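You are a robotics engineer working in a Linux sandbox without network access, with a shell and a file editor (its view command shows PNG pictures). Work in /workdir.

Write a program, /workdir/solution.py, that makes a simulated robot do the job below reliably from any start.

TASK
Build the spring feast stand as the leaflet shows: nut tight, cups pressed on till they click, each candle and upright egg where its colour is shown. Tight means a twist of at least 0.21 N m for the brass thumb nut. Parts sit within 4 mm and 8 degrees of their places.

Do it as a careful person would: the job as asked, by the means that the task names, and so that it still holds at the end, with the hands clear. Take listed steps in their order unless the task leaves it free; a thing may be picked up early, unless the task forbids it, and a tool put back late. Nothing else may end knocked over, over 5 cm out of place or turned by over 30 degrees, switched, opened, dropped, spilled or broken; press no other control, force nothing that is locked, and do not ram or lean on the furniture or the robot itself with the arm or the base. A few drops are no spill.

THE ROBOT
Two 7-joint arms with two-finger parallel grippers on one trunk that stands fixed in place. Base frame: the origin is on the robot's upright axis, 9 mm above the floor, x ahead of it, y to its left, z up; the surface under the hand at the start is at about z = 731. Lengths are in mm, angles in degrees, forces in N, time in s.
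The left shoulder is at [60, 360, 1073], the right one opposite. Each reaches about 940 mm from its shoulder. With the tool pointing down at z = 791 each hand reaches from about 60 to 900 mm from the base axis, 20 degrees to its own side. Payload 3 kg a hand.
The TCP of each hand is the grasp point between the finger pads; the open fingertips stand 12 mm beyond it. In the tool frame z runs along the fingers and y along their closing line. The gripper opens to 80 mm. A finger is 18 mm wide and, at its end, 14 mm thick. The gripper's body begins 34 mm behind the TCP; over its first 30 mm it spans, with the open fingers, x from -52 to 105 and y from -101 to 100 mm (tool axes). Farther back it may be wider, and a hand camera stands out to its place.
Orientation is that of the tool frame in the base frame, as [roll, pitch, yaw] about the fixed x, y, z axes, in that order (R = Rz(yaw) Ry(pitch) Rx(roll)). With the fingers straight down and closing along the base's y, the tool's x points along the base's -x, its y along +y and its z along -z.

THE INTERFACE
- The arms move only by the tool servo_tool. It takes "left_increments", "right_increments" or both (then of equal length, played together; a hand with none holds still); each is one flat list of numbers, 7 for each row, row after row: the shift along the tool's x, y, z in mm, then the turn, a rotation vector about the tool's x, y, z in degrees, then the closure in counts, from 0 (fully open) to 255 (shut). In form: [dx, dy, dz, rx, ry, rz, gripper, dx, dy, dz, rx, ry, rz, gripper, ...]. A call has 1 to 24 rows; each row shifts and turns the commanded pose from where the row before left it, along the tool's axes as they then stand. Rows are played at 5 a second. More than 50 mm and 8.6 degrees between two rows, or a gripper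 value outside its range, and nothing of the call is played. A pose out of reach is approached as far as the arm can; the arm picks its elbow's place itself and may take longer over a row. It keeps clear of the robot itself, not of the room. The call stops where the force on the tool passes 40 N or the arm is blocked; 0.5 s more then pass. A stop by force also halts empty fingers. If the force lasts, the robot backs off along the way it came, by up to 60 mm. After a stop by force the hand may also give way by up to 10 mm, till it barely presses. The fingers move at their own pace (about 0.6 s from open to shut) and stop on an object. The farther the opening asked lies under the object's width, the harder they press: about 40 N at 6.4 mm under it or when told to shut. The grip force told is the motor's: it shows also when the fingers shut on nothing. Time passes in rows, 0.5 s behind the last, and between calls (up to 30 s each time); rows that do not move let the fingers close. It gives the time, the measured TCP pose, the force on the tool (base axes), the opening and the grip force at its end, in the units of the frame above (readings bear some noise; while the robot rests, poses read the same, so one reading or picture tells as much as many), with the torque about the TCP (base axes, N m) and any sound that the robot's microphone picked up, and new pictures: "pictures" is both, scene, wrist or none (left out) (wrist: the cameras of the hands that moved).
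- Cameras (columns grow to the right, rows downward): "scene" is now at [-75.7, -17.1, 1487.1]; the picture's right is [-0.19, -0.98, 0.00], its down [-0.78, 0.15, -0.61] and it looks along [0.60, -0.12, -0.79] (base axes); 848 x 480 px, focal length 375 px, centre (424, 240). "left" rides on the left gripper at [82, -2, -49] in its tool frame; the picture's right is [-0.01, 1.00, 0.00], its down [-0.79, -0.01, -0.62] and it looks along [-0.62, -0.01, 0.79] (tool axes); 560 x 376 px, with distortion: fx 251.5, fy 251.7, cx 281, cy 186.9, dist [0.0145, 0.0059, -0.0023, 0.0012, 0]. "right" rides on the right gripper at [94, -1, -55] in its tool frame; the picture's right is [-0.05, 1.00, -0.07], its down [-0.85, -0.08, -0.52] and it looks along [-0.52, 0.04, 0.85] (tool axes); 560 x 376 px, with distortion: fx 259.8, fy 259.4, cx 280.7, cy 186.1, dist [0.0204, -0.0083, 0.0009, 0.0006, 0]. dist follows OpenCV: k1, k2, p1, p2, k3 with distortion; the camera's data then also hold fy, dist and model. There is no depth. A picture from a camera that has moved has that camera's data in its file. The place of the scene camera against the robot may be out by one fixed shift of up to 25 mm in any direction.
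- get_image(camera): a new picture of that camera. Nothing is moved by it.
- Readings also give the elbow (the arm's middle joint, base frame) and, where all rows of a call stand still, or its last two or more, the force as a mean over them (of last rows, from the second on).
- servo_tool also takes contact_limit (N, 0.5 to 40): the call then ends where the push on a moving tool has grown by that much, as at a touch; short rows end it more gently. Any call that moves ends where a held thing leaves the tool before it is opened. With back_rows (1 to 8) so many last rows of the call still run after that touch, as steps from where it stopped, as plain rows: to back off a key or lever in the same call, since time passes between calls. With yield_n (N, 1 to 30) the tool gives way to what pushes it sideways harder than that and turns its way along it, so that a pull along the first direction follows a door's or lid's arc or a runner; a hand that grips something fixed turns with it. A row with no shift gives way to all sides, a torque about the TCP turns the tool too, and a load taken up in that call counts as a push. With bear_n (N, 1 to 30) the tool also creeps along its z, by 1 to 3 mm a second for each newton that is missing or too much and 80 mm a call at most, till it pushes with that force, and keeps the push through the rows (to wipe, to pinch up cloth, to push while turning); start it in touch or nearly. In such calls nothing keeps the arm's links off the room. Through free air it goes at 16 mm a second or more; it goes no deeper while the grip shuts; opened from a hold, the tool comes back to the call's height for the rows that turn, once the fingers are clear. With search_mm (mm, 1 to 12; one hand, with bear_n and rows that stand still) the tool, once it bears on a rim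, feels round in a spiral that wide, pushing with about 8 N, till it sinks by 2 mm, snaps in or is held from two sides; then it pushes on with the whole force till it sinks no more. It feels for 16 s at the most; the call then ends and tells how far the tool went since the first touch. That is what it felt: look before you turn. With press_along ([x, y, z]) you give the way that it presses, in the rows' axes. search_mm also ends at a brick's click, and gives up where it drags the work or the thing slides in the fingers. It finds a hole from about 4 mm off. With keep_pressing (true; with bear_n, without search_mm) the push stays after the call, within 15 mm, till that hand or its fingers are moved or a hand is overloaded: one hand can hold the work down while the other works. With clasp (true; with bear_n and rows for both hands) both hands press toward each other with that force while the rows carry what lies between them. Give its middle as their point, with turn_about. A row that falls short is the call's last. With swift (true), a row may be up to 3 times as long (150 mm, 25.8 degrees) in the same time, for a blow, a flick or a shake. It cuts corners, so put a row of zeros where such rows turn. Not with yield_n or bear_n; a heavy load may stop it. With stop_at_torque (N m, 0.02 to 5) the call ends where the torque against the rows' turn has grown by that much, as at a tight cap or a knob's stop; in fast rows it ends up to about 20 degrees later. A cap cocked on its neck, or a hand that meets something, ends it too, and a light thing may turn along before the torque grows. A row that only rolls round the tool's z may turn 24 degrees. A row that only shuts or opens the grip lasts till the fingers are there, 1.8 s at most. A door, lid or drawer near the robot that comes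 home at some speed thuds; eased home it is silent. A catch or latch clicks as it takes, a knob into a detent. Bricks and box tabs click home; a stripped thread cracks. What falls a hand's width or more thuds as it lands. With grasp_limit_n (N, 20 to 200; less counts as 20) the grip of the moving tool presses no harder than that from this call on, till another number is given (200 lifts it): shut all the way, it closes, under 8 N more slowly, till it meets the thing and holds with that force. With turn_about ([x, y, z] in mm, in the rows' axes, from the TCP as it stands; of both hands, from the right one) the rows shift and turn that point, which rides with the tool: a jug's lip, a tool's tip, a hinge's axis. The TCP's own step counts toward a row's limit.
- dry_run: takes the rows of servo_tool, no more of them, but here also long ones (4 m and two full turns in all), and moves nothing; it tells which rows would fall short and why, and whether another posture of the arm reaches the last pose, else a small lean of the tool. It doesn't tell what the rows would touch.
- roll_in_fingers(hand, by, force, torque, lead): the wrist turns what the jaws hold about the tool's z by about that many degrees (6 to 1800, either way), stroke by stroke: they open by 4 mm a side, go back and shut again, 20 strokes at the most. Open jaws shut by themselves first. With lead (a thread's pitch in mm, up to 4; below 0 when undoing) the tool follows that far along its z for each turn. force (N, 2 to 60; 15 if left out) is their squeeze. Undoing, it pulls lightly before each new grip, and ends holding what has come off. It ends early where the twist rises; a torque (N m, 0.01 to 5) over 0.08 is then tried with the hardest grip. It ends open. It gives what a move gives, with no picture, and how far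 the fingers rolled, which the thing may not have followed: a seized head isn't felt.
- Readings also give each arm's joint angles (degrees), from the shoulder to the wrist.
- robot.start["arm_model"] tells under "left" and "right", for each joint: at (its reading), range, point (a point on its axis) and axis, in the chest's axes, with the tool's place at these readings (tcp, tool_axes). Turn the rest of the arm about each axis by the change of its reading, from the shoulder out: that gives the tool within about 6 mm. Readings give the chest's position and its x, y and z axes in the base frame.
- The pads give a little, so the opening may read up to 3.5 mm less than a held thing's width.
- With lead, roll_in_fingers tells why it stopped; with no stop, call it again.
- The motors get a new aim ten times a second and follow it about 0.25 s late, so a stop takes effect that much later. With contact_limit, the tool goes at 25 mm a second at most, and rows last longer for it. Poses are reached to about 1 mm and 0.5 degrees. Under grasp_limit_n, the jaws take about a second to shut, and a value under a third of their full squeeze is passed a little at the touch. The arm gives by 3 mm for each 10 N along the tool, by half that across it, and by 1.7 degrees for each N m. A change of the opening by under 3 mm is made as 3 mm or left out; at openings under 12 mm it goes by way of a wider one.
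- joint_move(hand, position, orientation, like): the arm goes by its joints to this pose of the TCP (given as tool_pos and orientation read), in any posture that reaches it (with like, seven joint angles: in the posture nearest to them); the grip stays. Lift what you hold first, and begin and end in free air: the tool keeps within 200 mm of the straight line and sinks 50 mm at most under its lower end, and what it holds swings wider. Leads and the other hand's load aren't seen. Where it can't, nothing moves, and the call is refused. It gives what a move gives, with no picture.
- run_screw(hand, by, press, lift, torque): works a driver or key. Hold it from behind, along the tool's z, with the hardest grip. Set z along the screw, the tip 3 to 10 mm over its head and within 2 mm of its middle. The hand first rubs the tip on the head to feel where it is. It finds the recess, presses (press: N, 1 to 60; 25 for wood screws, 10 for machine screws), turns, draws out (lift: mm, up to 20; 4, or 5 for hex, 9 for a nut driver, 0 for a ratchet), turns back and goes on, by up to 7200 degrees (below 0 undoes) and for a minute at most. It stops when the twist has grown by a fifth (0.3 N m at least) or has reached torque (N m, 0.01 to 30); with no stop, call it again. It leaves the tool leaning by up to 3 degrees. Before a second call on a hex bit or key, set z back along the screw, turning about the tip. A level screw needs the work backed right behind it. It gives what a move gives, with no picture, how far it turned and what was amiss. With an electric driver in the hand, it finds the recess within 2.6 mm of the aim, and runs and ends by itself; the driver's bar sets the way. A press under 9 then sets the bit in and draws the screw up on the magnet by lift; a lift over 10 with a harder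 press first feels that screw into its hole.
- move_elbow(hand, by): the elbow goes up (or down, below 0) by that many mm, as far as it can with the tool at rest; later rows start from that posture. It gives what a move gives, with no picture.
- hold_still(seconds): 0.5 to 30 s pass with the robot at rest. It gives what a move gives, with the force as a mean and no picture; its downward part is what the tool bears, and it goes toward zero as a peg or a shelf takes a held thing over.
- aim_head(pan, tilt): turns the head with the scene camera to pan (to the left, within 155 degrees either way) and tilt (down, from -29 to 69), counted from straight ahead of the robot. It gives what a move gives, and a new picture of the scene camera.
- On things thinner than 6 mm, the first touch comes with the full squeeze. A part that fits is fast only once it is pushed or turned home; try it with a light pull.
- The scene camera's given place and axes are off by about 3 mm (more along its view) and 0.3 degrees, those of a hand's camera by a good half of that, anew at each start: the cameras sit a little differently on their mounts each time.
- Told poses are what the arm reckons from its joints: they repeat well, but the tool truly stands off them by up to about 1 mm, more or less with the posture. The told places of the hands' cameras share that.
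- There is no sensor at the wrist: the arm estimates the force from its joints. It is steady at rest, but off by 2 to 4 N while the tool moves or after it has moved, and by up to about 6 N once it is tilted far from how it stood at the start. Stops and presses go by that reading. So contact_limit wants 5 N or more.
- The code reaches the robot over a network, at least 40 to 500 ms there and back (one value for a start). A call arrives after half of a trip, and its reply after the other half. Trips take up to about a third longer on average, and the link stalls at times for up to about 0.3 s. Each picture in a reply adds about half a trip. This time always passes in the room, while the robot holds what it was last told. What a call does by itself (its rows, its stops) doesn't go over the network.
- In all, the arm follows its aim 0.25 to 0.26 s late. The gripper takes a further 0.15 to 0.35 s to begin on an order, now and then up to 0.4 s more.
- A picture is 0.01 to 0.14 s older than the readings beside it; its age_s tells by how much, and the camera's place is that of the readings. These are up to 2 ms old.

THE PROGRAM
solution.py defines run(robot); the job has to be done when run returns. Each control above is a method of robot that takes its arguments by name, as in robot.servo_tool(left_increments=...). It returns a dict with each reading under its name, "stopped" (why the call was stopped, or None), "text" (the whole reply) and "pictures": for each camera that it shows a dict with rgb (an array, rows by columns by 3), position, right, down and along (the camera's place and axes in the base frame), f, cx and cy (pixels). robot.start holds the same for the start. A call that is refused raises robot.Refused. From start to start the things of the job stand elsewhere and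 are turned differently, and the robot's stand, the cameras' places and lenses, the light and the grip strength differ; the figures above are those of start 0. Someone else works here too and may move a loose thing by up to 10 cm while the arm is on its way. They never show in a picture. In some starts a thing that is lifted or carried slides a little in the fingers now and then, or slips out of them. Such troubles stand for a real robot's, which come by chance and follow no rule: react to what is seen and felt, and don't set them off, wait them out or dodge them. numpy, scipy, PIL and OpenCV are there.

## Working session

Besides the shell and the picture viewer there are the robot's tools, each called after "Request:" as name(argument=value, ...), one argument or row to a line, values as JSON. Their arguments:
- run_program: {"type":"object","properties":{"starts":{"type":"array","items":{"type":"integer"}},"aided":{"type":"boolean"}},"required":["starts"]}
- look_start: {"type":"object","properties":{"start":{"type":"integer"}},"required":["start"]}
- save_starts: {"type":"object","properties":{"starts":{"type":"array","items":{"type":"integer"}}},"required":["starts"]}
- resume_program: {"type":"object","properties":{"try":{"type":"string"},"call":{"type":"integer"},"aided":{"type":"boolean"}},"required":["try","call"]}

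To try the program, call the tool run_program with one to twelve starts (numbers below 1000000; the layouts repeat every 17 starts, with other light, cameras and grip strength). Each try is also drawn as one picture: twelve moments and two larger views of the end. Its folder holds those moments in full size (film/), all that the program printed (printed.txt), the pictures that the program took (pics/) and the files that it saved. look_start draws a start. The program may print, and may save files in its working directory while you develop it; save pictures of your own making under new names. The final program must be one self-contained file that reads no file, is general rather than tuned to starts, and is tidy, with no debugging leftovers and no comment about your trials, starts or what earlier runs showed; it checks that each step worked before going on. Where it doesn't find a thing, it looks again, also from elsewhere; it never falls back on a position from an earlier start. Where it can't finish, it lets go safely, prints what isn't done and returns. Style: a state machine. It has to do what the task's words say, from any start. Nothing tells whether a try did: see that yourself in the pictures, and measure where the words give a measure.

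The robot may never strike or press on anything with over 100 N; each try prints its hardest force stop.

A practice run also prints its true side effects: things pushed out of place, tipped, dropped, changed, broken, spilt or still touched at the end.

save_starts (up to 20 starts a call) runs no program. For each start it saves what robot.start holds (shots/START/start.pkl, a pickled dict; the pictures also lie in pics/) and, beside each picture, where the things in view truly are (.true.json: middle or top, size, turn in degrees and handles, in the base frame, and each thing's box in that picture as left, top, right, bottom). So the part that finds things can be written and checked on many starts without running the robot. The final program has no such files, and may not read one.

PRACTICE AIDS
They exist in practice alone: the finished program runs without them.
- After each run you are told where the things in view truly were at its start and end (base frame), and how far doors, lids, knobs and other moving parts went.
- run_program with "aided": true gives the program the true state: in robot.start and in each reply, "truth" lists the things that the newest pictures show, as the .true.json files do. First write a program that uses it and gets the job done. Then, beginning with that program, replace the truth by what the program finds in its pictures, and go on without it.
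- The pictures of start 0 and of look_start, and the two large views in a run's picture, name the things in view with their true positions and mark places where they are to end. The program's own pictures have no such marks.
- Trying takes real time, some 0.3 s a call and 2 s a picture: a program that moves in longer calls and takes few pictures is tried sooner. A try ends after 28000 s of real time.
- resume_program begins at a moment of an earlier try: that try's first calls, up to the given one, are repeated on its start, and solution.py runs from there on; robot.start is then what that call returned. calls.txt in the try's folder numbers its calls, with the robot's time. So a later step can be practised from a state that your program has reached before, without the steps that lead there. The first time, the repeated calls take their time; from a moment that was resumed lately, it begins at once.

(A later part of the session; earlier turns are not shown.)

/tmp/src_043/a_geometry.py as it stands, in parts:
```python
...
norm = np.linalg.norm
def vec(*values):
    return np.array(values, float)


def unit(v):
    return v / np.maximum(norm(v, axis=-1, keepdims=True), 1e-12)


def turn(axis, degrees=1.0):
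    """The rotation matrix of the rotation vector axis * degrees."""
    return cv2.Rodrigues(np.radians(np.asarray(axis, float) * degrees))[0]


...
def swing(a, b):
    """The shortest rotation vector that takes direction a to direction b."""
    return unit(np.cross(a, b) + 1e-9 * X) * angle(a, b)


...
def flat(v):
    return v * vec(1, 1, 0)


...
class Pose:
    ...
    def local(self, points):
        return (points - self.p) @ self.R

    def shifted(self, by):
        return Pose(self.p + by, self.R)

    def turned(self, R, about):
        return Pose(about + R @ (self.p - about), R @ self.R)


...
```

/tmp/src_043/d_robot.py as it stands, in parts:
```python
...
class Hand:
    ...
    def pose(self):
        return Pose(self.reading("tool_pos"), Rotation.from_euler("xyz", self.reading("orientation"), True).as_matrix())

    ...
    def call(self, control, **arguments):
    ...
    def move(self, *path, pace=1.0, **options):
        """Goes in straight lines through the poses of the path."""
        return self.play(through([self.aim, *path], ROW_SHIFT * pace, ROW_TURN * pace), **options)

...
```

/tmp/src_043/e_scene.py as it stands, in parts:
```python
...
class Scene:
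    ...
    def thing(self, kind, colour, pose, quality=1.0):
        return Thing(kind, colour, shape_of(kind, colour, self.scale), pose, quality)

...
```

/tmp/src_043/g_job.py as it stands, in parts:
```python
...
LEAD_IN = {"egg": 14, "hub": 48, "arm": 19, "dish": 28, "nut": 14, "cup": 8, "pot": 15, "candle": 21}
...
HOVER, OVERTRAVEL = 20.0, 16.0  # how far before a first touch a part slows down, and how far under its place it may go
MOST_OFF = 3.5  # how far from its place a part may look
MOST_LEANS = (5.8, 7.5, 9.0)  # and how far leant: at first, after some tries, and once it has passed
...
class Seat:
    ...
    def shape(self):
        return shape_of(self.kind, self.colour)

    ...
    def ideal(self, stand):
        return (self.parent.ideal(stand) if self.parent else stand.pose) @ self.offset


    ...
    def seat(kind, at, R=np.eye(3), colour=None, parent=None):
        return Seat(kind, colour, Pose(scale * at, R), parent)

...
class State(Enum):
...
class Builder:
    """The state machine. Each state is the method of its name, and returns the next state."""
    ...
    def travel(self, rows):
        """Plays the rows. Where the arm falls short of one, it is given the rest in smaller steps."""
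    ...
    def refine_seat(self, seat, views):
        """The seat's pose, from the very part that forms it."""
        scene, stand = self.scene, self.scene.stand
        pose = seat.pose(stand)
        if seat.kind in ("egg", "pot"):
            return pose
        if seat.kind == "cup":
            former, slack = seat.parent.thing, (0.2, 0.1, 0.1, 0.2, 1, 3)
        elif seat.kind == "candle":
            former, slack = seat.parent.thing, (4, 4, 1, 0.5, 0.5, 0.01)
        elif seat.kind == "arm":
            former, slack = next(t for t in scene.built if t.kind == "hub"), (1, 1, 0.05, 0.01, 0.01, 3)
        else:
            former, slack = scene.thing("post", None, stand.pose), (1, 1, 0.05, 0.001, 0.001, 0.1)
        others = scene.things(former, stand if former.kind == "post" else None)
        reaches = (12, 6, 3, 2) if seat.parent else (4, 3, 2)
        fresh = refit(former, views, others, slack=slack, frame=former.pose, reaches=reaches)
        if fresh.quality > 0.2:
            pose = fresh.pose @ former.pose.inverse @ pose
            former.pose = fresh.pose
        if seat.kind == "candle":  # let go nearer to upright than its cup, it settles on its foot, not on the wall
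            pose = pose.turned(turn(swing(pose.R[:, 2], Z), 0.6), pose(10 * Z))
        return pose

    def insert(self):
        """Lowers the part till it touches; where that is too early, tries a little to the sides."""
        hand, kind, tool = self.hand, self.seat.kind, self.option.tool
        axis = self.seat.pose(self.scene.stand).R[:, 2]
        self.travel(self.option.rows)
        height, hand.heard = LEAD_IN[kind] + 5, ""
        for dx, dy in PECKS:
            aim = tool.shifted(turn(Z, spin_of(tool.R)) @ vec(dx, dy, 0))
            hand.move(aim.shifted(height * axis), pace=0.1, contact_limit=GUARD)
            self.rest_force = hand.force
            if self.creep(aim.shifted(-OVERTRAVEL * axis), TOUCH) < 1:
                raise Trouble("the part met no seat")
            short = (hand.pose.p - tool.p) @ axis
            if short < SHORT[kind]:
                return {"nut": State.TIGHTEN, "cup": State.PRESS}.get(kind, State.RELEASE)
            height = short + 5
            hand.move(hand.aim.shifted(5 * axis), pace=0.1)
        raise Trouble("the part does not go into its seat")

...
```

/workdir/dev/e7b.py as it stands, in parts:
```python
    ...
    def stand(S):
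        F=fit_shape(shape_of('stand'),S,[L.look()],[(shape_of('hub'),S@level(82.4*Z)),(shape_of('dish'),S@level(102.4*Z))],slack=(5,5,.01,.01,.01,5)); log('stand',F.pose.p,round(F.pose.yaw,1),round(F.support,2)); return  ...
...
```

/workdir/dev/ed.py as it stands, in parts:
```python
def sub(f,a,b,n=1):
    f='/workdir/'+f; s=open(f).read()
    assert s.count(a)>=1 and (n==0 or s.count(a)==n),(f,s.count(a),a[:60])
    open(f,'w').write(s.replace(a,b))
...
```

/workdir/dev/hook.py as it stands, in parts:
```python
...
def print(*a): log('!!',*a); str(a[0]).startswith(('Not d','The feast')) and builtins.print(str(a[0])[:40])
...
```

```bash
cd /workdir && grep -n -A28 "^ALIGN red candle" runs/044_start126/log.txt | cut -c1-190 | head -60; grep -E "sight \w+ candle" runs/044_*/log.txt | cut -c1-190
```

```text
1068:ALIGN red candle #726 t2247
1069-   #727 r servo 17 (373.4 -58.8 948.9) F(-3 0 1) M 0.16 w 19.0 j3 45 j7 -83 
1070-   #728 pic
1071-   #729 r servo 6 (474.4 -13.1 950.1) F(-1 0 2) M 0.24 w 19.0 j3 46 j7 -68 
1072-   #730 pic
1073-   #731 pic
1074-  hold red candle ref 725 q 0.87 0.78 prior err(0.3 -0.1 0.5) tilt 1/1 dyaw -0
1075-  fit98 r133 [728, 730] d (0.1 0.4 0.0) rot (-0.0 -0.0 0.5) sup 0.65 len 2354
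1076-  fit99 r19 [728, 730] d (-0.4 -0.2 0.6) rot (-0.2 -0.1 0.0) sup 0.92 len 358
1077-INSERT red candle #731 t2262
1078-   #732 r servo 4 (424.5 -35.0 976.7) F(-1 1 1) M 0.17 w 19.0 j3 49 j7 -77 
1079-   #733 r servo 4 contac=9.0 (425.0 -35.4 960.9) F(-1 2 3) M 0.18 w 19.0 j3 49 j7 -75 
1080-   #734 r servo 17 contac=6.5 (425.0 -34.4 935.6) F(-1 0 2) M 0.15 w 19.0 j3 49 j7 -72 {'stopped': 'stopped in row 12 (right hand): the force on the t'}
1081-RELEASE red candle #734 t2272
1082-   #735 r servo 1 (425.0 -34.4 935.6) F(-1 0 1) M 0.15 w 29.0 j3 49 j7 -72 
1083-   #736 r servo 6 (425.2 -35.0 975.5) F(-2 0 1) M 0.11 w 29.0 j3 48 j7 -78 
1084-VERIFY red candle #736 t2279
1085-   #737 pic
1086-  fit100 r133 [737] d (-0.1 -0.1 -0.0) rot (-0.0 -0.0 -0.0) sup 0.66 len 1110
1087-  sight red candle fit101 True q0.84 off (0.2 0.2 0.3) ideal (0.9 -0.3 -2.2) tilt 1.0 err(0.4 0.2 -0.1) tilt 1/1 dyaw -0
1088-CHOOSE red candle #737 t2280
1089-INSPECT  #737 t2280
1090-   #738 r servo 5 (415.5 -37.1 1067.1) F(-1 0 -0) M 0.12 w 29.0 j3 36 j7 -103 
1091-   #739 pic
1092-   #740 r servo 10 (316.7 -18.9 1051.6) F(-1 2 1) M 0.03 w 29.0 j3 51 j7 -44 
1093-   #741 pic
1094-   #742 r servo 24 (474.3 59.9 1033.6) F(-2 0 3) M 0.0 w 29.0 j3 52 j7 -164 
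1095-   #743 r servo 4 (494.6 70.0 1030.6) F(-2 1 0) M 0.2 w 29.0 j3 54 j7 -183 
1096-   #744 pic
runs/044_start123/log.txt:  sight blue candle fit83 False q0.88 off (1.2 0.1 -0.9) ideal (2.3 -1.2 -5.0) tilt 6.7 err(1.1 0.2 -2.3) tilt 7/6 dyaw -0
runs/044_start123/log.txt:  sight blue candle fit85 False q0.95 off (0.1 0.6 0.9) ideal (1.3 -0.7 -3.1) tilt 6.0 err(0.1 0.0 -0.4) tilt 6/6 dyaw -0
runs/044_start123/log.txt:  sight blue candle fit90 True q0.78 off (0.0 0.1 0.0) ideal (0.7 -1.1 -4.1) tilt 3.7 err(0.4 -0.3 -1.2) tilt 4/2 dyaw 0
runs/044_start123/log.txt:  sight green candle fit105 True q0.91 off (0.9 0.5 0.9) ideal (1.2 0.0 -3.0) tilt 1.8 err(0.6 0.1 -1.0) tilt 2/1 dyaw -0
runs/044_start123/log.txt:  sight yellow candle fit112 True q0.89 off (-0.0 -0.0 0.0) ideal (1.1 1.1 -3.6) tilt 1.4 err(1.1 -0.2 -1.6) tilt 1/1 dyaw 0
runs/044_start123/log.txt:  sight red candle fit117 True q0.92 off (0.0 -0.0 0.0) ideal (1.7 0.6 -4.5) tilt 3.3 err(1.0 -0.3 -1.5) tilt 3/2 dyaw -0
runs/044_start123/log.txt:  sight blue candle fit120 True q0.91 off (1.0 -0.2 1.7) ideal (1.8 -1.4 -2.5) tilt 2.3 err(0.2 -0.1 0.5) tilt 2/2 dyaw -0
runs/044_start123/log.txt:  sight green candle fit121 True q0.89 off (1.4 -0.5 1.7) ideal (0.5 -0.9 -2.2) tilt 1.7 err(0.4 -0.8 -0.2) tilt 2/1 dyaw 0
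runs/044_start123/log.txt:  sight yellow candle fit122 True q0.88 off (-1.2 0.5 1.2) ideal (1.1 -0.1 -2.4) tilt 1.8 err(0.9 0.2 -0.5) tilt 2/1 dyaw 0
runs/044_start123/log.txt:  sight red candle fit123 True q0.84 off (-0.6 -0.4 1.6) ideal (2.3 0.1 -2.9) tilt 2.2 err(0.7 0.2 0.1) tilt 2/2 dyaw 0
runs/044_start126/log.txt:  sight blue candle fit86 True q0.93 off (0.0 -0.1 -0.0) ideal (1.4 0.1 -2.7) tilt 2.1 err(1.0 -0.2 -0.6) tilt 2/1 dyaw 0
runs/044_start126/log.txt:  sight green candle fit91 True q0.91 off (0.1 0.0 0.0) ideal (1.5 0.0 -3.8) tilt 2.8 err(0.8 0.3 -0.8) tilt 3/2 dyaw -0
runs/044_start126/log.txt:  sight yellow candle fit96 True q0.90 off (0.2 0.1 0.0) ideal (2.3 -1.0 -3.5) tilt 1.9 err(-0.1 0.6 -0.4) tilt 2/2 dyaw -0
runs/044_start126/log.txt:  sight red candle fit101 True q0.84 off (0.2 0.2 0.3) ideal (0.9 -0.3 -2.2) tilt 1.0 err(0.4 0.2 -0.1) tilt 1/1 dyaw -0
runs/044_start126/log.txt:  sight blue candle fit104 True q0.93 off (-0.1 -0.0 0.6) ideal (1.4 0.1 -2.1) tilt 1.4 err(0.4 0.3 0.1) tilt 1/1 dyaw -0
runs/044_start126/log.txt:  sight green candle fit105 True q0.96 off (0.0 -0.3 0.6) ideal (1.6 -0.3 -3.2) tilt 2.3 err(0.1 0.3 -0.1) tilt 2/2 dyaw 0
runs/044_start126/log.txt:  sight yellow candle fit106 True q0.90 off (0.6 -0.1 0.5) ideal (1.9 -0.9 -3.1) tilt 2.0 err(0.3 0.5 0.1) tilt 2/2 dyaw 0
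runs/044_start126/log.txt:  sight red candle fit107 True q0.92 off (-0.0 0.7 0.4) ideal (0.5 -0.6 -2.1) tilt 1.3 err(0.4 0.2 0.1) tilt 1/1 dyaw 0
runs/044_start128/log.txt:  sight blue candle fit96 True q0.95 off (-0.0 -0.0 -0.0) ideal (1.6 -0.4 -3.6) tilt 3.5 err(-0.2 0.1 -1.4) tilt 3/2 dyaw -0
runs/044_start128/log.txt:  sight green candle fit101 True q0.93 off (-0.1 0.3 -1.5) ideal (1.6 -1.2 -4.6) tilt 2.8 err(1.3 1.0 -2.4) tilt 3/2 dyaw -0
runs/044_start128/log.txt:  sight yellow candle fit106 True q0.95 off (-0.8 -0.8 -1.4) ideal (1.2 0.4 -4.2) tilt 1.1 err(0.6 -0.0 -1.9) tilt 1/2 dyaw -0
runs/044_start128/log.txt:  sight red candle fit111 True q0.93 off (0.4 0.6 -1.5) ideal (2.3 -0.2 -4.3) tilt 2.6 err(0.3 0.1 -2.1) tilt 3/2 dyaw 0
runs/044_start128/log.txt:  sight blue candle fit114 True q0.96 off (0.1 0.4 0.4) ideal (1.8 0.0 -3.2) tilt 2.6 err(-0.6 -0.4 -1.0) tilt 3/2 dyaw -0
runs/044_start128/log.txt:  sight green candle fit115 True q0.96 off (-0.8 -0.4 0.0) ideal (1.0 -0.4 -3.1) tilt 2.5 err(0.6 0.4 -0.9) tilt 3/2 dyaw -0
runs/044_start128/log.txt:  sight yellow candle fit116 True q0.95 off (-0.7 -1.3 -0.3) ideal (1.0 0.9 -3.1) tilt 2.3 err(-0.2 -0.1 -0.9) tilt 2/2 dyaw -0
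runs/044_start128/log.txt:  sight red candle fit117 True q0.95 off (-0.0 0.1 -0.3) ideal (1.8 -0.0 -3.0) tilt 2.3 err(-0.8 -0.4 -0.8) tilt 2/2 dyaw -0
```

```bash
cd /workdir && sed -n 220,224p src/b_shapes.py && grep -h -E "sight \w+ candle.*False" runs/0[34]*/log.txt | grep -o -E "off \([^)]*\)|tilt [0-9.]+ |tilt [0-9]+/[0-9]+" | paste -sd' ' | sed 's/off/\noff/g' | head -40
cat > /tmp/probe.py <<'EOF'
RESUME='/workdir/runs/044_start126/state0726_align.pkl'
def STOP(s,n):
    if n!='release': return False
    h=s.hand; out=unit(flat(h.pose.p-s.scene.stand.pose.p)); base=h.aim.shifted(4*Z); h.move(base)
    for d in (0,-.5,-1,-1.5,-2,-2.5,-3,0,.5,1,1.5,2,2.5,3,0):
        h.move(base.shifted(d*out)); h.call('hold_still',seconds=1) if 0 else None
        r=s.robot.r.hold_still(seconds=1.0); F=np.array(r[h.name+'_wrist_force']); p=np.array(r[h.name+'_tool_pos']); M=np.array(r[h.name+'_moment'])
        builtins.print('%.1f %.2f F %.1f %.1f M %.2f'%(d,(p-s.option.tool.p)@out,F@out,F[2],M@np.cross(Z,out)))
    return True
EOF
./mk "$(cat /tmp/probe.py)"
```

```text
def candle_shape(colour):
    return Shape([lathe([(4.7, 0), (5.9, 1.5), (5.9, 21.9)], colour, 24),
                  lathe([(5.9, 21.9), (CANDLE_RADIUS, 25.9), (CANDLE_RADIUS, 76.5), (1.5, CANDLE_HEIGHT)], colour, 24)])


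off (-0.0 -0.2 -0.0) tilt 6.3  tilt 6/7 
off (0.3 -0.4 0.7) tilt 7.4  tilt 7/7 
off (-0.0 -0.0 0.0) tilt 6.3  tilt 6/7 
off (0.3 -0.6 0.2) tilt 6.8  tilt 7/7 
off (0.0 0.0 0.0) tilt 3.9  tilt 4/2 
off (0.5 0.3 0.9) tilt 2.6  tilt 3/2 
off (0.1 0.4 0.9) tilt 2.2  tilt 2/2 
off (1.0 0.1 0.2) tilt 2.5  tilt 3/2 
off (0.1 -1.1 1.8) tilt 2.9  tilt 3/3 
off (-0.5 -0.6 3.0) tilt 2.7  tilt 3/3 
off (0.1 0.0 -0.0) tilt 7.9  tilt 8/3 
off (2.0 -2.3 3.0) tilt 2.8  tilt 3/3 
off (1.0 -2.1 2.0) tilt 2.1  tilt 2/3 
off (-0.3 -0.7 3.0) tilt 2.4  tilt 2/3 
off (1.1 -1.8 1.6) tilt 2.6  tilt 3/2 
off (1.0 -1.2 2.1) tilt 2.9  tilt 3/2 
off (0.6 1.1 2.7) tilt 2.5  tilt 2/2 
off (1.2 3.9 0.7) tilt 4.2  tilt 4/2 
off (0.0 -0.3 0.0) tilt 7.1  tilt 7/6 
off (-0.6 -1.3 0.6) tilt 6.2  tilt 6/6 
off (0.9 0.7 -0.7) tilt 7.1  
off (-0.2 -1.0 0.7) tilt 6.8  
off (-0.0 -0.1 0.0) tilt 6.5  
off (-0.2 0.0 0.7) tilt 6.4  
off (-1.8 0.0 -1.0) tilt 1.5  
off (1.2 0.1 -0.9) tilt 6.7  tilt 7/6 
off (0.1 0.6 0.9) tilt 6.0  tilt 6/6
```

Request:
resume_program(
  try="044_start126",
  call=726,
  aided=true,
)

```text
start 126: the program ran to its end; ended at 1720 s after 5 calls; force stops 0; side effects: kh candle0 is still touched; picture: runs/045_start126/film.png
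truly, at the start (base frame, mm): copper feast stand middle [424.0, 58.0, 812.0], turned -90.0 degrees; walnut hub block middle [332.0, 337.0, 768.0], turned -35.0 degrees; copper top dish middle [338.0, 434.0, 771.0], turned 34.0 degrees; ribboned wheat pot middle [251.0, 102.0, 791.0], turned -144.0 degrees; brass candle arm middle [738.0, 419.0, 763.0], turned -99.0 degrees; red feast candle middle [532.0, -335.0, 799.0], turned 163.0 degrees; red wooden egg middle [623.0, -269.0, 774.0], turned -152.0 degrees; brass candle arm middle [588.0, 272.0, 763.0], turned 68.0 degrees; blue feast candle middle [537.0, -166.0, 799.0], turned 151.0 degrees; blue wooden egg middle [357.0, -346.0, 783.0], turned 128.0 degrees; brass candle arm middle [285.0, 253.0, 771.0], turned -159.0 degrees; green feast candle middle [534.0, -219.0, 799.0], turned -42.0 degrees; green wooden egg middle [462.0, -277.0, 785.0], turned -13.0 degrees; brass candle arm middle [355.0, 574.0, 763.0], turned -164.0 degrees; yellow feast candle middle [545.0, -292.0, 799.0], turned 132.0 degrees; yellow wooden egg middle [460.0, -212.0, 785.0], turned 137.0 degrees
truly, at the end (base frame, mm): copper feast stand middle [425.0, 58.0, 812.0], turned -90.0 degrees; walnut hub block middle [425.0, 58.0, 840.0], turned 0.0 degrees; copper top dish middle [426.0, 58.0, 863.0], turned -72.0 degrees; ribboned wheat pot middle [425.0, 58.0, 905.0], turned -150.0 degrees; brass candle arm middle [369.0, 58.0, 848.0], turned 180.0 degrees; red feast candle middle [473.0, -11.0, 926.0], turned -87.0 degrees; red wooden egg middle [483.0, 116.0, 781.0], turned 56.0 degrees; brass candle arm middle [481.0, 58.0, 848.0], turned 0.0 degrees; blue feast candle middle [517.0, 58.0, 910.0], turned -167.0 degrees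; brass candle arm middle [425.0, 2.0, 848.0], turned -90.0 degrees; green feast candle middle [425.0, 151.0, 909.0], turned 13.0 degrees; green wooden egg middle [367.0, 0.0, 781.0], turned 45.0 degrees; yellow feast candle middle [331.0, 59.0, 909.0], turned -138.0 degrees; yellow wooden egg middle [483.0, 0.0, 781.0], turned 136.0 degrees; brass candle cup middle [424.0, -34.0, 874.0], turned -126.0 degrees; brass candle cup middle [516.0, 57.0, 874.0], turned 150.0 degrees
^^^^^^^^^^^^^^^^^^^^^^^^^^
  File "solution.py", line 583, in find_edges
    profile = sample(view.rgb, lines)
                     ^^^^^^^^
    val = self.func(instance)
  File "solution.py", line 412, in rgb
    return cv2.GaussianBlur(self.raw * np.float32(self.tone.gain), (0, 0), 0.7)
                            ^^^^^^^^
AttributeError: 'View' object has no attribute 'raw'
```

```bash
cd /workdir && sed -i 's/state0726_align/state0714_choose/' /tmp/probe.py && ./mk "$(cat /tmp/probe.py)"
```

```text
(no output)
```

Request:
resume_program(
  try="044_start126",
  call=714,
  aided=true,
)

```text
start 126: the program ran to its end; ended at 1773 s after 51 calls; force stops 0; side effects: kh candle0 is still touched; picture: runs/046_start126/film.png
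truly, at the start (base frame, mm): copper feast stand middle [424.0, 58.0, 812.0], turned -90.0 degrees; walnut hub block middle [332.0, 337.0, 768.0], turned -35.0 degrees; copper top dish middle [338.0, 434.0, 771.0], turned 34.0 degrees; ribboned wheat pot middle [251.0, 102.0, 791.0], turned -144.0 degrees; brass candle arm middle [738.0, 419.0, 763.0], turned -99.0 degrees; red feast candle middle [532.0, -335.0, 799.0], turned 163.0 degrees; red wooden egg middle [623.0, -269.0, 774.0], turned -152.0 degrees; brass candle arm middle [588.0, 272.0, 763.0], turned 68.0 degrees; blue feast candle middle [537.0, -166.0, 799.0], turned 151.0 degrees; blue wooden egg middle [357.0, -346.0, 783.0], turned 128.0 degrees; brass candle arm middle [285.0, 253.0, 771.0], turned -159.0 degrees; green feast candle middle [534.0, -219.0, 799.0], turned -42.0 degrees; green wooden egg middle [462.0, -277.0, 785.0], turned -13.0 degrees; brass candle arm middle [355.0, 574.0, 763.0], turned -164.0 degrees; yellow feast candle middle [545.0, -292.0, 799.0], turned 132.0 degrees; yellow wooden egg middle [460.0, -212.0, 785.0], turned 137.0 degrees
truly, at the end (base frame, mm): copper feast stand middle [425.0, 58.0, 812.0], turned -90.0 degrees; walnut hub block middle [425.0, 58.0, 840.0], turned 0.0 degrees; copper top dish middle [426.0, 58.0, 863.0], turned -72.0 degrees; ribboned wheat pot middle [425.0, 58.0, 905.0], turned -150.0 degrees; brass candle arm middle [369.0, 58.0, 848.0], turned 180.0 degrees; red feast candle middle [424.0, -35.0, 915.0], turned -90.0 degrees; red wooden egg middle [483.0, 116.0, 781.0], turned 56.0 degrees; brass candle arm middle [481.0, 58.0, 848.0], turned 0.0 degrees; blue feast candle middle [517.0, 58.0, 910.0], turned -167.0 degrees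; brass candle arm middle [425.0, 2.0, 848.0], turned -90.0 degrees; green wooden egg middle [367.0, 0.0, 781.0], turned 45.0 degrees; yellow wooden egg middle [483.0, 0.0, 781.0], turned 137.0 degrees; brass candle cup middle [424.0, -34.0, 874.0], turned -126.0 degrees; brass candle cup middle [516.0, 57.0, 874.0], turned 150.0 degrees; brass candle cup middle [333.0, 58.0, 873.0], turned 33.0 degrees; candle board middle [447.0, -245.0, 763.0], turned -88.0 degrees
0.0 0.47 F 0.4 0.0 M 0.13
-0.5 0.47 F 0.1 0.1 M 0.10
-1.0 -1.13 F 0.2 2.0 M -0.02
-1.5 -1.23 F -0.2 2.1 M -0.03
-2.0 -1.73 F 0.3 1.8 M -0.09
-2.5 -1.83 F 0.2 1.7 M -0.09
-3.0 -2.83 F 1.6 2.5 M -0.16
0.0 -0.03 F -2.4 0.7 M -0.18
0.5 0.07 F -2.3 0.7 M -0.18
1.0 0.87 F -4.1 0.8 M -0.05
1.5 1.17 F -4.1 0.7 M -0.03
2.0 1.37 F -4.1 0.8 M -0.06
2.5 2.07 F -5.0 0.7 M -0.07
3.0 2.97 F -4.3 0.5 M 0.07
0.0 0.87 F 0.2 1.7 M -0.05
Not done: red candle
```

```bash
cd /workdir && cat dev/ed.py && python3 - <<'EOF'
import sys; sys.path.insert(0,'dev')
from ed import sub
sub('src/g_job.py','''            pose = pose.turned(turn(swing(pose.R[:, 2], Z), 0.6), pose(10 * Z))
        return pose
''','''            astray = flat(pose(seat.shape.centre) - seat.ideal(stand).p)  # the arms sag in the hub
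            pose = pose.turned(turn(swing(pose.R[:, 2], Z), 0.6), pose(10 * Z))
            pose = pose.shifted(-min(norm(astray), CUP_PLAY) * unit(astray))
        return pose
''')
sub('src/g_job.py','''        axis = self.seat.pose(self.scene.stand).R[:, 2]
        self.travel(self.option.rows)
''','''        seat = self.seat.pose(self.scene.stand)
        axis = unit(seat(LEAD_IN[kind] * Z) - (tool @ hand.hold).p) if kind == "candle" else seat.R[:, 2]
        self.travel(self.option.rows)
''')
sub('src/g_job.py','''MOST_OFF = 3.5 ''','''CUP_PLAY = 1.0  # how far a candle's foot can stand from the middle of its cup
MOST_OFF = 3.5 ''')
EOF
cat > /tmp/loop.py <<'EOF'
_vf=Builder.verify; _CNT={}; _ORDER=[0.0,1.0,1.0,0.0,1.0,0.0]
_al=Builder.align
def _al2(s):
    global CUP_PLAY
    if s.seat.kind=='candle': CUP_PLAY=_ORDER[(_CNT.get(str(s.seat),0)+s.seats.index(s.seat))%len(_ORDER)]
    return _al(s)
Builder.align=_al2
def _vf2(s):
    r=_vf(s); seat=s.seat
    if seat.kind!='candle': return r
    T=_TR['now']; c=[x for x in T if seat.colour+' feast' in x['name']]; st=[x for x in T if 'stand' in x['name']]
    I=seat.ideal(s.scene.stand)
    if c: log('@@',seat.colour,CUP_PLAY,_CNT.get(str(seat),0),*['%.1f'%v for v in I.local(vec(*c[0]['centre']))-s.scene.scale*42*Z],c[0]['tilt'],'%.1f'%seat.thing.pose.tilt)
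    _CNT[str(seat)]=_CNT.get(str(seat),0)+1; seat.resets=0
    if _CNT[str(seat)]<len(_ORDER): seat.done=seat.passed=False; return State.PLAN
    return r
Builder.verify=_vf2
STOP=lambda s,n:n=='inspect'
EOF
for r in 044_start126 044_start123 044_start128 041_start102 041_start110; do echo $r $(grep -m1 -B1 -E "^LOCATE \w+ candle" runs/$r/log.txt | head -2 | paste -sd' '); done
./mk "$(cat /tmp/loop.py)
RESUME='/workdir/runs/044_start126/state0646_choose.pkl'"
```

```text
def sub(f,a,b,n=1):
    f='/workdir/'+f; s=open(f).read()
    assert s.count(a)>=1 and (n==0 or s.count(a)==n),(f,s.count(a),a[:60])
    open(f,'w').write(s.replace(a,b))
def between(f,a,b,new):
    """replace from the start of a up to the start of b"""
    f='/workdir/'+f; s=open(f).read(); i=s.index(a); j=s.index(b,i+1) if b else len(s)
    open(f,'w').write(s[:i]+new+s[j:])
044_start126 CHOOSE pot #646 t2035 LOCATE blue candle #646 t2035
044_start123 CHOOSE pot #600 t1742 LOCATE blue candle #600 t1742
044_start128 CHOOSE pot #684 t1776 LOCATE blue candle #684 t1776
041_start102 CHOOSE pot #677 t2328 LOCATE blue candle #677 t2328
041_start110 CHOOSE pot #604 t1901 LOCATE yellow candle #604 t1901
```

Request:
resume_program(
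  try="044_start126",
  call=646,
  aided=true,
)

```text
start 126: the program ran to its end; ended at 3154 s after 647 calls; force stops 0; side effects: none; picture: runs/047_start126/film.png
truly, at the start (base frame, mm): copper feast stand middle [424.0, 58.0, 812.0], turned -90.0 degrees; walnut hub block middle [332.0, 337.0, 768.0], turned -35.0 degrees; copper top dish middle [338.0, 434.0, 771.0], turned 34.0 degrees; ribboned wheat pot middle [251.0, 102.0, 791.0], turned -144.0 degrees; brass candle arm middle [738.0, 419.0, 763.0], turned -99.0 degrees; red feast candle middle [532.0, -335.0, 799.0], turned 163.0 degrees; red wooden egg middle [623.0, -269.0, 774.0], turned -152.0 degrees; brass candle arm middle [588.0, 272.0, 763.0], turned 68.0 degrees; blue feast candle middle [537.0, -166.0, 799.0], turned 151.0 degrees; blue wooden egg middle [357.0, -346.0, 783.0], turned 128.0 degrees; brass candle arm middle [285.0, 253.0, 771.0], turned -159.0 degrees; green feast candle middle [534.0, -219.0, 799.0], turned -42.0 degrees; green wooden egg middle [462.0, -277.0, 785.0], turned -13.0 degrees; brass candle arm middle [355.0, 574.0, 763.0], turned -164.0 degrees; yellow feast candle middle [545.0, -292.0, 799.0], turned 132.0 degrees; yellow wooden egg middle [460.0, -212.0, 785.0], turned 137.0 degrees
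truly, at the end (base frame, mm): copper feast stand middle [425.0, 58.0, 812.0], turned -90.0 degrees; walnut hub block middle [425.0, 58.0, 840.0], turned 0.0 degrees; copper top dish middle [426.0, 58.0, 863.0], turned -72.0 degrees; ribboned wheat pot middle [425.0, 58.0, 905.0], turned -150.0 degrees; brass candle arm middle [369.0, 58.0, 848.0], turned 180.0 degrees; red feast candle middle [533.0, -335.0, 799.0], turned 163.0 degrees; red wooden egg middle [483.0, 116.0, 781.0], turned 56.0 degrees; blue wooden egg middle [367.0, 116.0, 781.0], turned 111.0 degrees; brass candle arm middle [425.0, 2.0, 848.0], turned -90.0 degrees; green feast candle middle [426.0, 151.0, 909.0], turned -24.0 degrees; green wooden egg middle [367.0, 0.0, 781.0], turned 45.0 degrees; brass candle arm middle [425.0, 114.0, 848.0], turned 90.0 degrees; yellow feast candle middle [332.0, 58.0, 909.0], turned -140.0 degrees; yellow wooden egg middle [483.0, 0.0, 781.0], turned 137.0 degrees; brass candle cup middle [424.0, -34.0, 874.0], turned -126.0 degrees; brass candle cup middle [425.0, 150.0, 873.0], turned 9.0 degrees
Not done: yellow candle, red candle
```

```bash
cd /workdir && grep -E "^(@@|!!)" runs/047_start126/log.txt
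```

```text
@@ blue 1.0 0 2.1 0.6 -2.1 1 2.2
@@ blue 0.0 1 3.3 -0.2 -2.1 1 2.1
@@ blue 0.0 2 2.9 -0.8 -2.1 1 1.8
@@ blue 1.0 3 1.8 0.6 -2.1 1 1.7
@@ blue 1.0 4 1.7 0.1 -2.1 1 1.6
@@ blue 0.0 5 2.2 -0.4 -2.1 1 1.6
@@ green 0.0 0 3.0 0.5 -3.1 2 2.5
@@ green 0.0 1 3.5 0.1 -3.1 2 3.1
@@ green 1.0 2 3.7 0.1 -3.1 2 3.2
@@ green 1.0 3 3.5 -0.2 -3.1 2 3.4
@@ green 0.0 4 4.2 0.6 -3.1 2 2.9
@@ green 1.0 5 3.2 -0.7 -3.1 2 2.8
@@ blue 1.0 6 2.7 0.1 -2.1 1 1.5
@@ yellow 0.0 0 2.5 0.3 -3.1 2 2.4
!! pick (yellow candle): the yellow candle slipped out of the fingers
!! search (yellow candle): the part is nowhere to be seen
!! search (yellow candle): the part is nowhere to be seen
!! search (yellow candle): the part is nowhere to be seen
!! Not done: yellow candle, red candle
```

```bash
cd /workdir && grep -n -B16 -A26 -m1 "slipped out" runs/047_start126/log.txt | cut -c1-170; sed -n 150,388p src/e_scene.py
```

```text
559-   #975 pic
560-  fit85 r133 [975] d (-0.0 0.1 0.0) rot (-0.0 -0.0 -0.3) sup 0.87 len 576
561-  sight yellow candle fit86 True q0.91 off (0.4 -0.1 -0.9) ideal (1.9 -1.2 -4.5) tilt 2.4 err(-1.1 1.8 -1.4) tilt 2/2 dyaw 0
562-@@ yellow 0.0 0 2.5 0.3 -3.1 2 2.4
563-PLAN yellow candle #975 t2479
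564-   #976 r servo 17 (479.5 -372.5 1082.0) F(-1 2 -1) M 0.12 w 28.8 j3 23 j7 -10 
565-  = yellow candle (330.9 59.8 907.6) tilt 2.4 q 0.92 err(-1.1 1.8 -1.4) tilt 2/2 dyaw 0 | ALIGN cost 21 lean 2 spin 128
566-PICK yellow candle #976 t2483
567-   #977 r servo 1 (479.4 -372.2 1082.0) F(-2 2 -1) M 0.14 w 36.8 j3 23 j7 -10 
568-   #978 r servo 19 (327.4 61.0 974.6) F(-1 0 2) M 0.27 w 36.8 j3 44 j7 -69 
569-   #979 pic
570-  fit87 r41 [979] d (0.3 -0.7 0.0) rot (-0.2 -0.3 -0.2) sup 0.87 len 190
571-   #980 r servo 17 contac=9.0 (329.7 59.6 932.2) F(-0 2 2) M 0.19 w 36.8 j3 44 j7 -64 
572-   #981 r servo 1 grasp_=30 (329.9 59.6 932.4) F(-0 2 1) M 0.18 w 19.0 j3 44 j7 -64 
573-   #982 pic
574-   #983 r servo 8 (330.5 58.7 971.6) F(-2 0 0) M 0.15 w 7.0 j3 44 j7 -70 {'stopped': 'stopped in row 7 (right hand): the held thing left'}
575:!! pick (yellow candle): the yellow candle slipped out of the fingers
576-RECOVER yellow candle #983 t2500
577-   #984 r servo 1 (330.5 58.7 971.7) F(-2 0 1) M 0.15 w 17.0 j3 44 j7 -70 
578-CHOOSE yellow candle #984 t2503
579-SEARCH yellow candle #984 t2503
580-   #985 r servo 19 (480.9 -472.1 1080.8) F(-2 1 1) M 0.17 w 17.0 j3 14 j7 -19 
581-   #986 l servo 6 (494.5 512.1 942.9) F(-0 0 1) M -0.05 w 60.5 j3 4 j7 -19 
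582-   #987 pic
583-   #988 l servo 6 (527.3 387.0 943.0) F(-0 -0 1) M -0.02 w 60.5 j3 13 j7 26 
584-   #989 pic
585-   #990 l servo 6 (404.7 513.2 945.6) F(1 -1 1) M -0.07 w 60.5 j3 1 j7 6 
586-   #991 pic
587-   #992 l servo 6 (497.0 421.6 944.9) F(-0 0 -0) M -0.05 w 60.5 j3 14 j7 50 
588-   #993 pic
589-   #994 l servo 10 (462.3 381.1 941.9) F(1 0 1) M -0.05 w 60.5 j3 10 j7 -6 
590-   #995 pic
591-   #996 l servo 6 (496.0 255.9 941.3) F(0 -0 -2) M -0.02 w 60.5 j3 22 j7 42 
592-   #997 pic
593-   #998 l servo 11 (480.2 589.0 1079.7) F(1 -1 0) M -0.02 w 60.5 j3 -4 j7 -28 
594-   #999 r servo 9 (407.1 -212.5 943.6) F(-2 -0 1) M 0.25 w 17.0 j3 38 j7 9 
595-   #1000 pic
596-   #1001 r servo 14 (507.0 -202.6 943.6) F(-2 -0 1) M 0.07 w 17.0 j3 28 j7 -72 
597-   #1002 pic
598-   #1003 r servo 10 (391.1 -193.7 938.2) F(-0 1 1) M 0.15 w 17.0 j3 37 j7 -18 
599-   #1004 pic
600-   #1005 r servo 6 (483.7 -286.1 939.0) F(-2 2 2) M 0.25 w 17.0 j3 25 j7 -54 
601-   #1006 pic


# ---------------------------------------------------------------- loose things

PARTS = [("hub", None, 1), ("arm", None, 4), ("dish", None, 1), ("nut", None, 1), ("cup", None, 4), ("pot", None, 1),
         *((kind, colour, 1) for kind in ("egg", "candle") for colour in COLOURS)]
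# The ways in which a part can rest, as rotation vectors, each with the period of its look in yaw.
RESTS = {
    "egg": [(ORIGIN, 0), (90 * Y, 360)],
    "candle": [(ORIGIN, 0), (90 * Y, 360)],
    "pot": [(ORIGIN, 0), (90 * Y, 360)],
    "cup": [(ORIGIN, 0), (49 * Y, 360), (115 * Y, 360), (180 * Y, 0)],
    "nut": [(ORIGIN, 0), (90 * Y, 360), (180 * Y, 0)],
    "hub": [(ORIGIN, 90), (90 * Y, 180)],
    "dish": [(ORIGIN, 0)],
    "arm": [(6 * Y, 360), (85 * X, 360), (-85 * X, 360)],
}
ALIKE = {"brass": ("brass", "yellow"), "red": ("red", "copper"), "copper": ("copper", "red", "brass"),
         "walnut": ("walnut", "copper", "red", "brass"), "green": ("green",), "blue": ("blue",)}
GOOD_ENOUGH = 0.35


def colour_match(shape, pose, views, others=(), shifts=ORIGIN, points=None):
    """The share of the shape's colours where the views should show them, for each of the small shifts."""
    core, total, count = pose(shape.core[:points]), 0, 0
    for view in views:
        uv = view.project(shifts[..., None, :] + core)
        seen = view.sees(core, [*others, *((part, pose) for part in shape.pale_parts)]) & view.inside(uv)
        total += np.sum(seen * np.max([sample(view.likeness(c), uv) for c in shape.colours], axis=0), axis=-1)
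        count += np.sum(seen, axis=-1)
    return total / np.maximum(count, 10)


def best_views(views, point, radius, others, most=4):
    """The views that show the most of a ball."""
    ball = point + np.vstack([circle(radius, 0, 8), circle(radius / 2, radius / 2, 4)])
    worth = [view.sees(ball, others).mean() ** 2 * view.zoom(point) for view in views]
    return [views[k] for k in np.argsort(worth)[::-1][:most] if worth[k] > max(0.3 * max(worth), 0.05)]


def refit(thing, views, others, **options):
    """The thing as fitted anew to the views, judged by its edges and its colour."""
    fit = fit_shape(thing.shape, thing.pose, views, others, **options)
    match = colour_match(thing.shape, fit.pose, views, others)
    quality = fit.support * float(ramp(match, 0.1, 0.65) * ramp(fit.length, 20, 60))
    return replace(thing, pose=fit.pose, quality=quality, evidence=quality ** 2 * fit.length)


def resting(shape, R, foot):
    """The pose in which the shape, turned by R, stands over this point."""
    return Pose(foot - flat(R @ shape.centre) - (shape.vertices @ R[2]).min() * Z, R)


def likely_poses(shape, rest, period, spot, views, z):
    """Resting poses near the spot that the colours speak for."""
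    reach = 0.6 * shape.radius + 6
    offsets = np.mgrid[-reach:reach:13j, -reach:reach:13j, 0:1].reshape(3, -1).T
    scored = []
    for yaw in np.arange(0, max(period, 1), 10):
        pose = resting(shape, turn(Z, yaw) @ turn(rest), flat(spot) + z * Z)
        match = colour_match(shape, pose, views, shifts=offsets, points=30)
        scored.append((match.max(), yaw, pose.shifted(offsets[match > 0.97 * match.max() - 1e-9].mean(0))))
    scored.sort(reverse=True)
    chosen = {}
    for match, yaw, pose in scored:
        distinct = all(abs(wrap(yaw - other, period)) > 15 + period / 40 for other in chosen)
        if match > max(0.3, 0.75 * scored[0][0]) and distinct:
            chosen[yaw] = pose
    return list(chosen.values())


def propped(thing):
    """The thing in all the slanted poses that it might have if it leans on something."""
    for tilt, yaw in itertools.product((18, 40, 65), range(0, 360, 45)):
        R = turn(turn(Z, yaw)[:, 0], tilt) @ (thing.pose.R if thing.kind in ("arm", "hub") else np.eye(3))
        yield replace(thing, pose=Pose(thing.centre - R @ thing.shape.centre, R))


class Scene:
    """What is known of the table and of the things on it."""

    def __init__(self, views):
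        fit = find_stand(views)
        self.scale = fit.scale
        self.stand = self.thing("stand", None, fit.pose, fit.support)
        self.table, self.bounds = find_table(views, fit.pose)
        self.leaflet = Thing("leaflet", None, leaflet_shape(), *find_leaflet(views, self.stand, self.table))
        self.loose, self.built, self.fittings = [], [], np.zeros((0, 3))
        self.jolted = False  # whether what stands free on the stand may have been upset, and has to be looked at again

    def thing(self, kind, colour, pose, quality=1.0):
        return Thing(kind, colour, shape_of(kind, colour, self.scale), pose, quality)

    @property
    def z(self):
        return self.table.p[2]

    def things(self, *but):
        return [t for t in (self.stand, self.leaflet, *self.built, *self.loose) if t not in but]

    def room(self, points, front=0.0):
        """How far inside the table's outline the points are, with the front edge moved out by that much."""
        xy = self.table.local(points)[..., :2]
        return np.minimum(xy - self.bounds[0] + (front, 0), self.bounds[1] - xy).min(-1)

    def rescale(self, pose, factor):
        self.scale *= factor
        self.stand.pose, self.table.p[2] = pose, pose.p[2]
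        for thing in (self.stand, *self.loose):
            thing.shape = shape_of(thing.kind, thing.colour, self.scale)

    def move_stand(self, pose):
        move, self.stand.pose = pose @ self.stand.pose.inverse, pose
        for thing in self.built:
            thing.pose = move @ thing.pose
        if norm(move(pose.p) - pose.p) > 8:  # what was seen there meanwhile was the stand itself
            self.jolted = True
            self.loose = [thing for thing in self.loose if norm(flat(thing.centre - pose.p)) > self.scale * TRAY_RADIUS]

    def track_stand(self, views):
        """Follows the stand, which is light and may have been shifted. Tells whether it was seen."""
        stand, eggs = self.stand, [thing for thing in self.built if thing.kind == "egg"]
        for reaches in ((8, 5, 3, 2), (40, 25, 15, 8, 5, 3, 2)):
            fit = fit_shape(stand.shape, stand.pose, views, self.things(stand, *eggs), (5, 5, 0.01, 0.001, 0.001, 1),
                            reaches, riders=eggs)
            if fit.support > 0.4:
                self.move_stand(fit.pose)
                return True
        return False

    def floor(self, point):
        """The height of what a thing at this point would come to rest on: the mounted dish, or the table."""
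        for dish in (thing for thing in self.built if thing.kind == "dish"):
            if norm(flat(point - dish.pose.p)) < DISH_RADIUS and point[2] > dish.pose.p[2]:
                return dish.pose.p[2] + DISH_FLOOR
        return self.z

    def guesses(self, colour, pixel, floor, view, views, usual):
        """Parts of the colour that may lie at the pixel, resting in the usual way or in the others."""
        for kind, tint, _ in PARTS:
            shape = shape_of(kind, tint, self.scale)
            if colour in shape.colours or (colour, tint) == ("brass", "yellow"):
                for rest, period in RESTS[kind][:1] if usual else RESTS[kind][1:]:
                    spot = view.on_level(pixel, floor + 4 + 0.6 * np.ptp(shape.vertices @ turn(rest)[2]))
                    for pose in likely_poses(shape, rest, period, spot, views, floor + 4):
                        yield self.thing(kind, tint, pose)

    def settle(self, thing, views, others, reaches=(6, 4, 3, 2)):
        """Fits a loose thing; where it could not be resting, it counts for nothing."""
        tip = 10 if thing.kind == "arm" or thing.pose.tilt > 10 else 2
        thing = refit(thing, views, others, slack=(10, 10, 3, tip, tip, 20), reaches=reaches)
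        standing = thing.kind != "arm" and thing.pose.tilt < (12 if thing.kind in ("egg", "candle") else 4)
        if standing and len(reaches) > 2:
            upright = replace(thing, pose=thing.pose.turned(turn(swing(thing.pose.R[:, 2], Z)), thing.centre))
            thing = refit(upright, views, others, slack=(3, 3, 1, 0.001, 0.001, 3), reaches=(2,))
        foot = thing.pose(thing.shape.vertices)[:, 2].min() - self.floor(thing.centre)
        printed = self.leaflet.shape.contains(self.leaflet.pose.local(thing.centre), 4)
        mounted = any(other.kind == thing.kind and norm(other.centre - thing.centre) < 15 for other in self.built)
        possible = -7 < foot < 20 and self.room(thing.centre) > 0 and not printed and not mounted
        return thing if possible else replace(thing, quality=0.0, evidence=0.0)

    def identify(self, colour, blob, view, views):
        """The part that best explains a patch of colour in the view, or None."""
        def cover(thing):
            return cv2.dilate(view.silhouette([thing]), np.ones((3, 3)))[blob[:, 1], blob[:, 0]].mean()

        def worth(thing):
            return thing.evidence * cover(thing) * (1.3 if thing.pose.tilt < (30 if thing.kind == "arm" else 10) else 1)

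        pixel, others, best = np.median(blob, axis=0), self.things(), []
        floor = self.floor(view.on_level(pixel, self.z + ROD_TOP))
        views = best_views(views, view.on_level(pixel, floor + 28), 25, others)
        for how in ("usual", "unusual", "propped") if views else ():
            if how != "propped":
                guesses = self.guesses(colour, pixel, floor, view, views, how == "usual")
            else:
                guesses = [guess for thing in best if thing.evidence > 10 for guess in propped(thing)]
            rough = [self.settle(guess, views[:2], others, (9, 4)) for guess in guesses]
            best += [self.settle(thing, views, others) for thing in sorted(rough, key=worth)[-4:]]
            best = sorted(best, key=worth)[-1:]
            if best and best[0].quality > 0.65 and cover(best[0]) > 0.9:
                break
        return best[0] if best and cover(best[0]) > 0.3 else None

    def detect(self, views, colours=ALIKE):
        """Adds the parts that the views show besides the known ones."""
        for colour, alike in colours.items():
            masks = [view.silhouette(self.things(), alike) | view.covered for view in views]
            blobs = [(blob, view) for view, mask in zip(views, masks) for blob in view.blobs(colour, mask)]
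            new = []
            for blob, view in sorted(blobs, key=lambda item: -len(item[0])):
                blob = blob[cv2.dilate(view.silhouette(new), np.ones((7, 7)))[blob[:, 1], blob[:, 0]] == 0]
                if len(blob) < 25:
                    continue
                spot = view.on_level(np.median(blob, axis=0), self.z + 28)
                if (len(blob) < 120 * view.zoom(spot) ** 2 or self.room(spot) < -10
                        or not view.sees(spot[None], [self.leaflet])[0]):
                    continue
                thing = self.identify(colour, blob, view, views)
                if thing and thing.quality > GOOD_ENOUGH:
                    new.append(thing)
                    self.loose.append(thing)
        self.prune()

    def prune(self):
        """Of two things in the same place, only the likelier stays."""
        for weak, strong in itertools.combinations(sorted(self.loose, key=lambda thing: thing.quality), 2):
            hollow = (weak.kind == "dish") != (strong.kind == "dish")
            if weak in self.loose and not hollow and max(weak.share_in(strong), strong.share_in(weak)) > 0.2:
                self.loose.remove(weak)
        eggs = [thing for thing in self.built if thing.kind == "egg"]
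        self.loose = [thing for thing in self.loose if all(thing.share_in(egg) < 0.2 for egg in eggs)]

    def named(self, name):
        """The loose things of this colour and kind, the likeliest first."""
        return sorted((thing for thing in self.loose if str(thing) == str(name)),
                      key=lambda thing: 0.15 * (thing.pose.tilt > 30) - thing.quality)

    def review(self, views, sought=None):
        """Brings the loose things up to date with fresh views. Doubtful ones compete with new guesses."""
        doubtful = []
        for thing in list(self.loose):
            others, core = self.things(thing), thing.pose(thing.shape.core)
            showing = [view for view in views
                       if thing is sought or view.zoom(thing.centre) > 0.6 and view.sees(core, others).mean() > 0.7]
            if showing:
                fresh = self.settle(thing, showing, others)
                if len(showing) > 1 and fresh.quality > 0.65 and fresh.pose.tilt < 30:
                    thing.pose, thing.quality = fresh.pose, fresh.quality
                elif len(showing) > 1 or fresh.quality < 0.25:
                    self.loose.remove(thing)
                    doubtful += [fresh] if fresh.quality > 0.5 else []
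        self.detect(views)
        self.loose += doubtful
        self.prune()
        if sought and sought.colour == "red" and not self.named(sought):
            self.detect(views, {"red": ("red",)})  # it may lie on the copper tray
```

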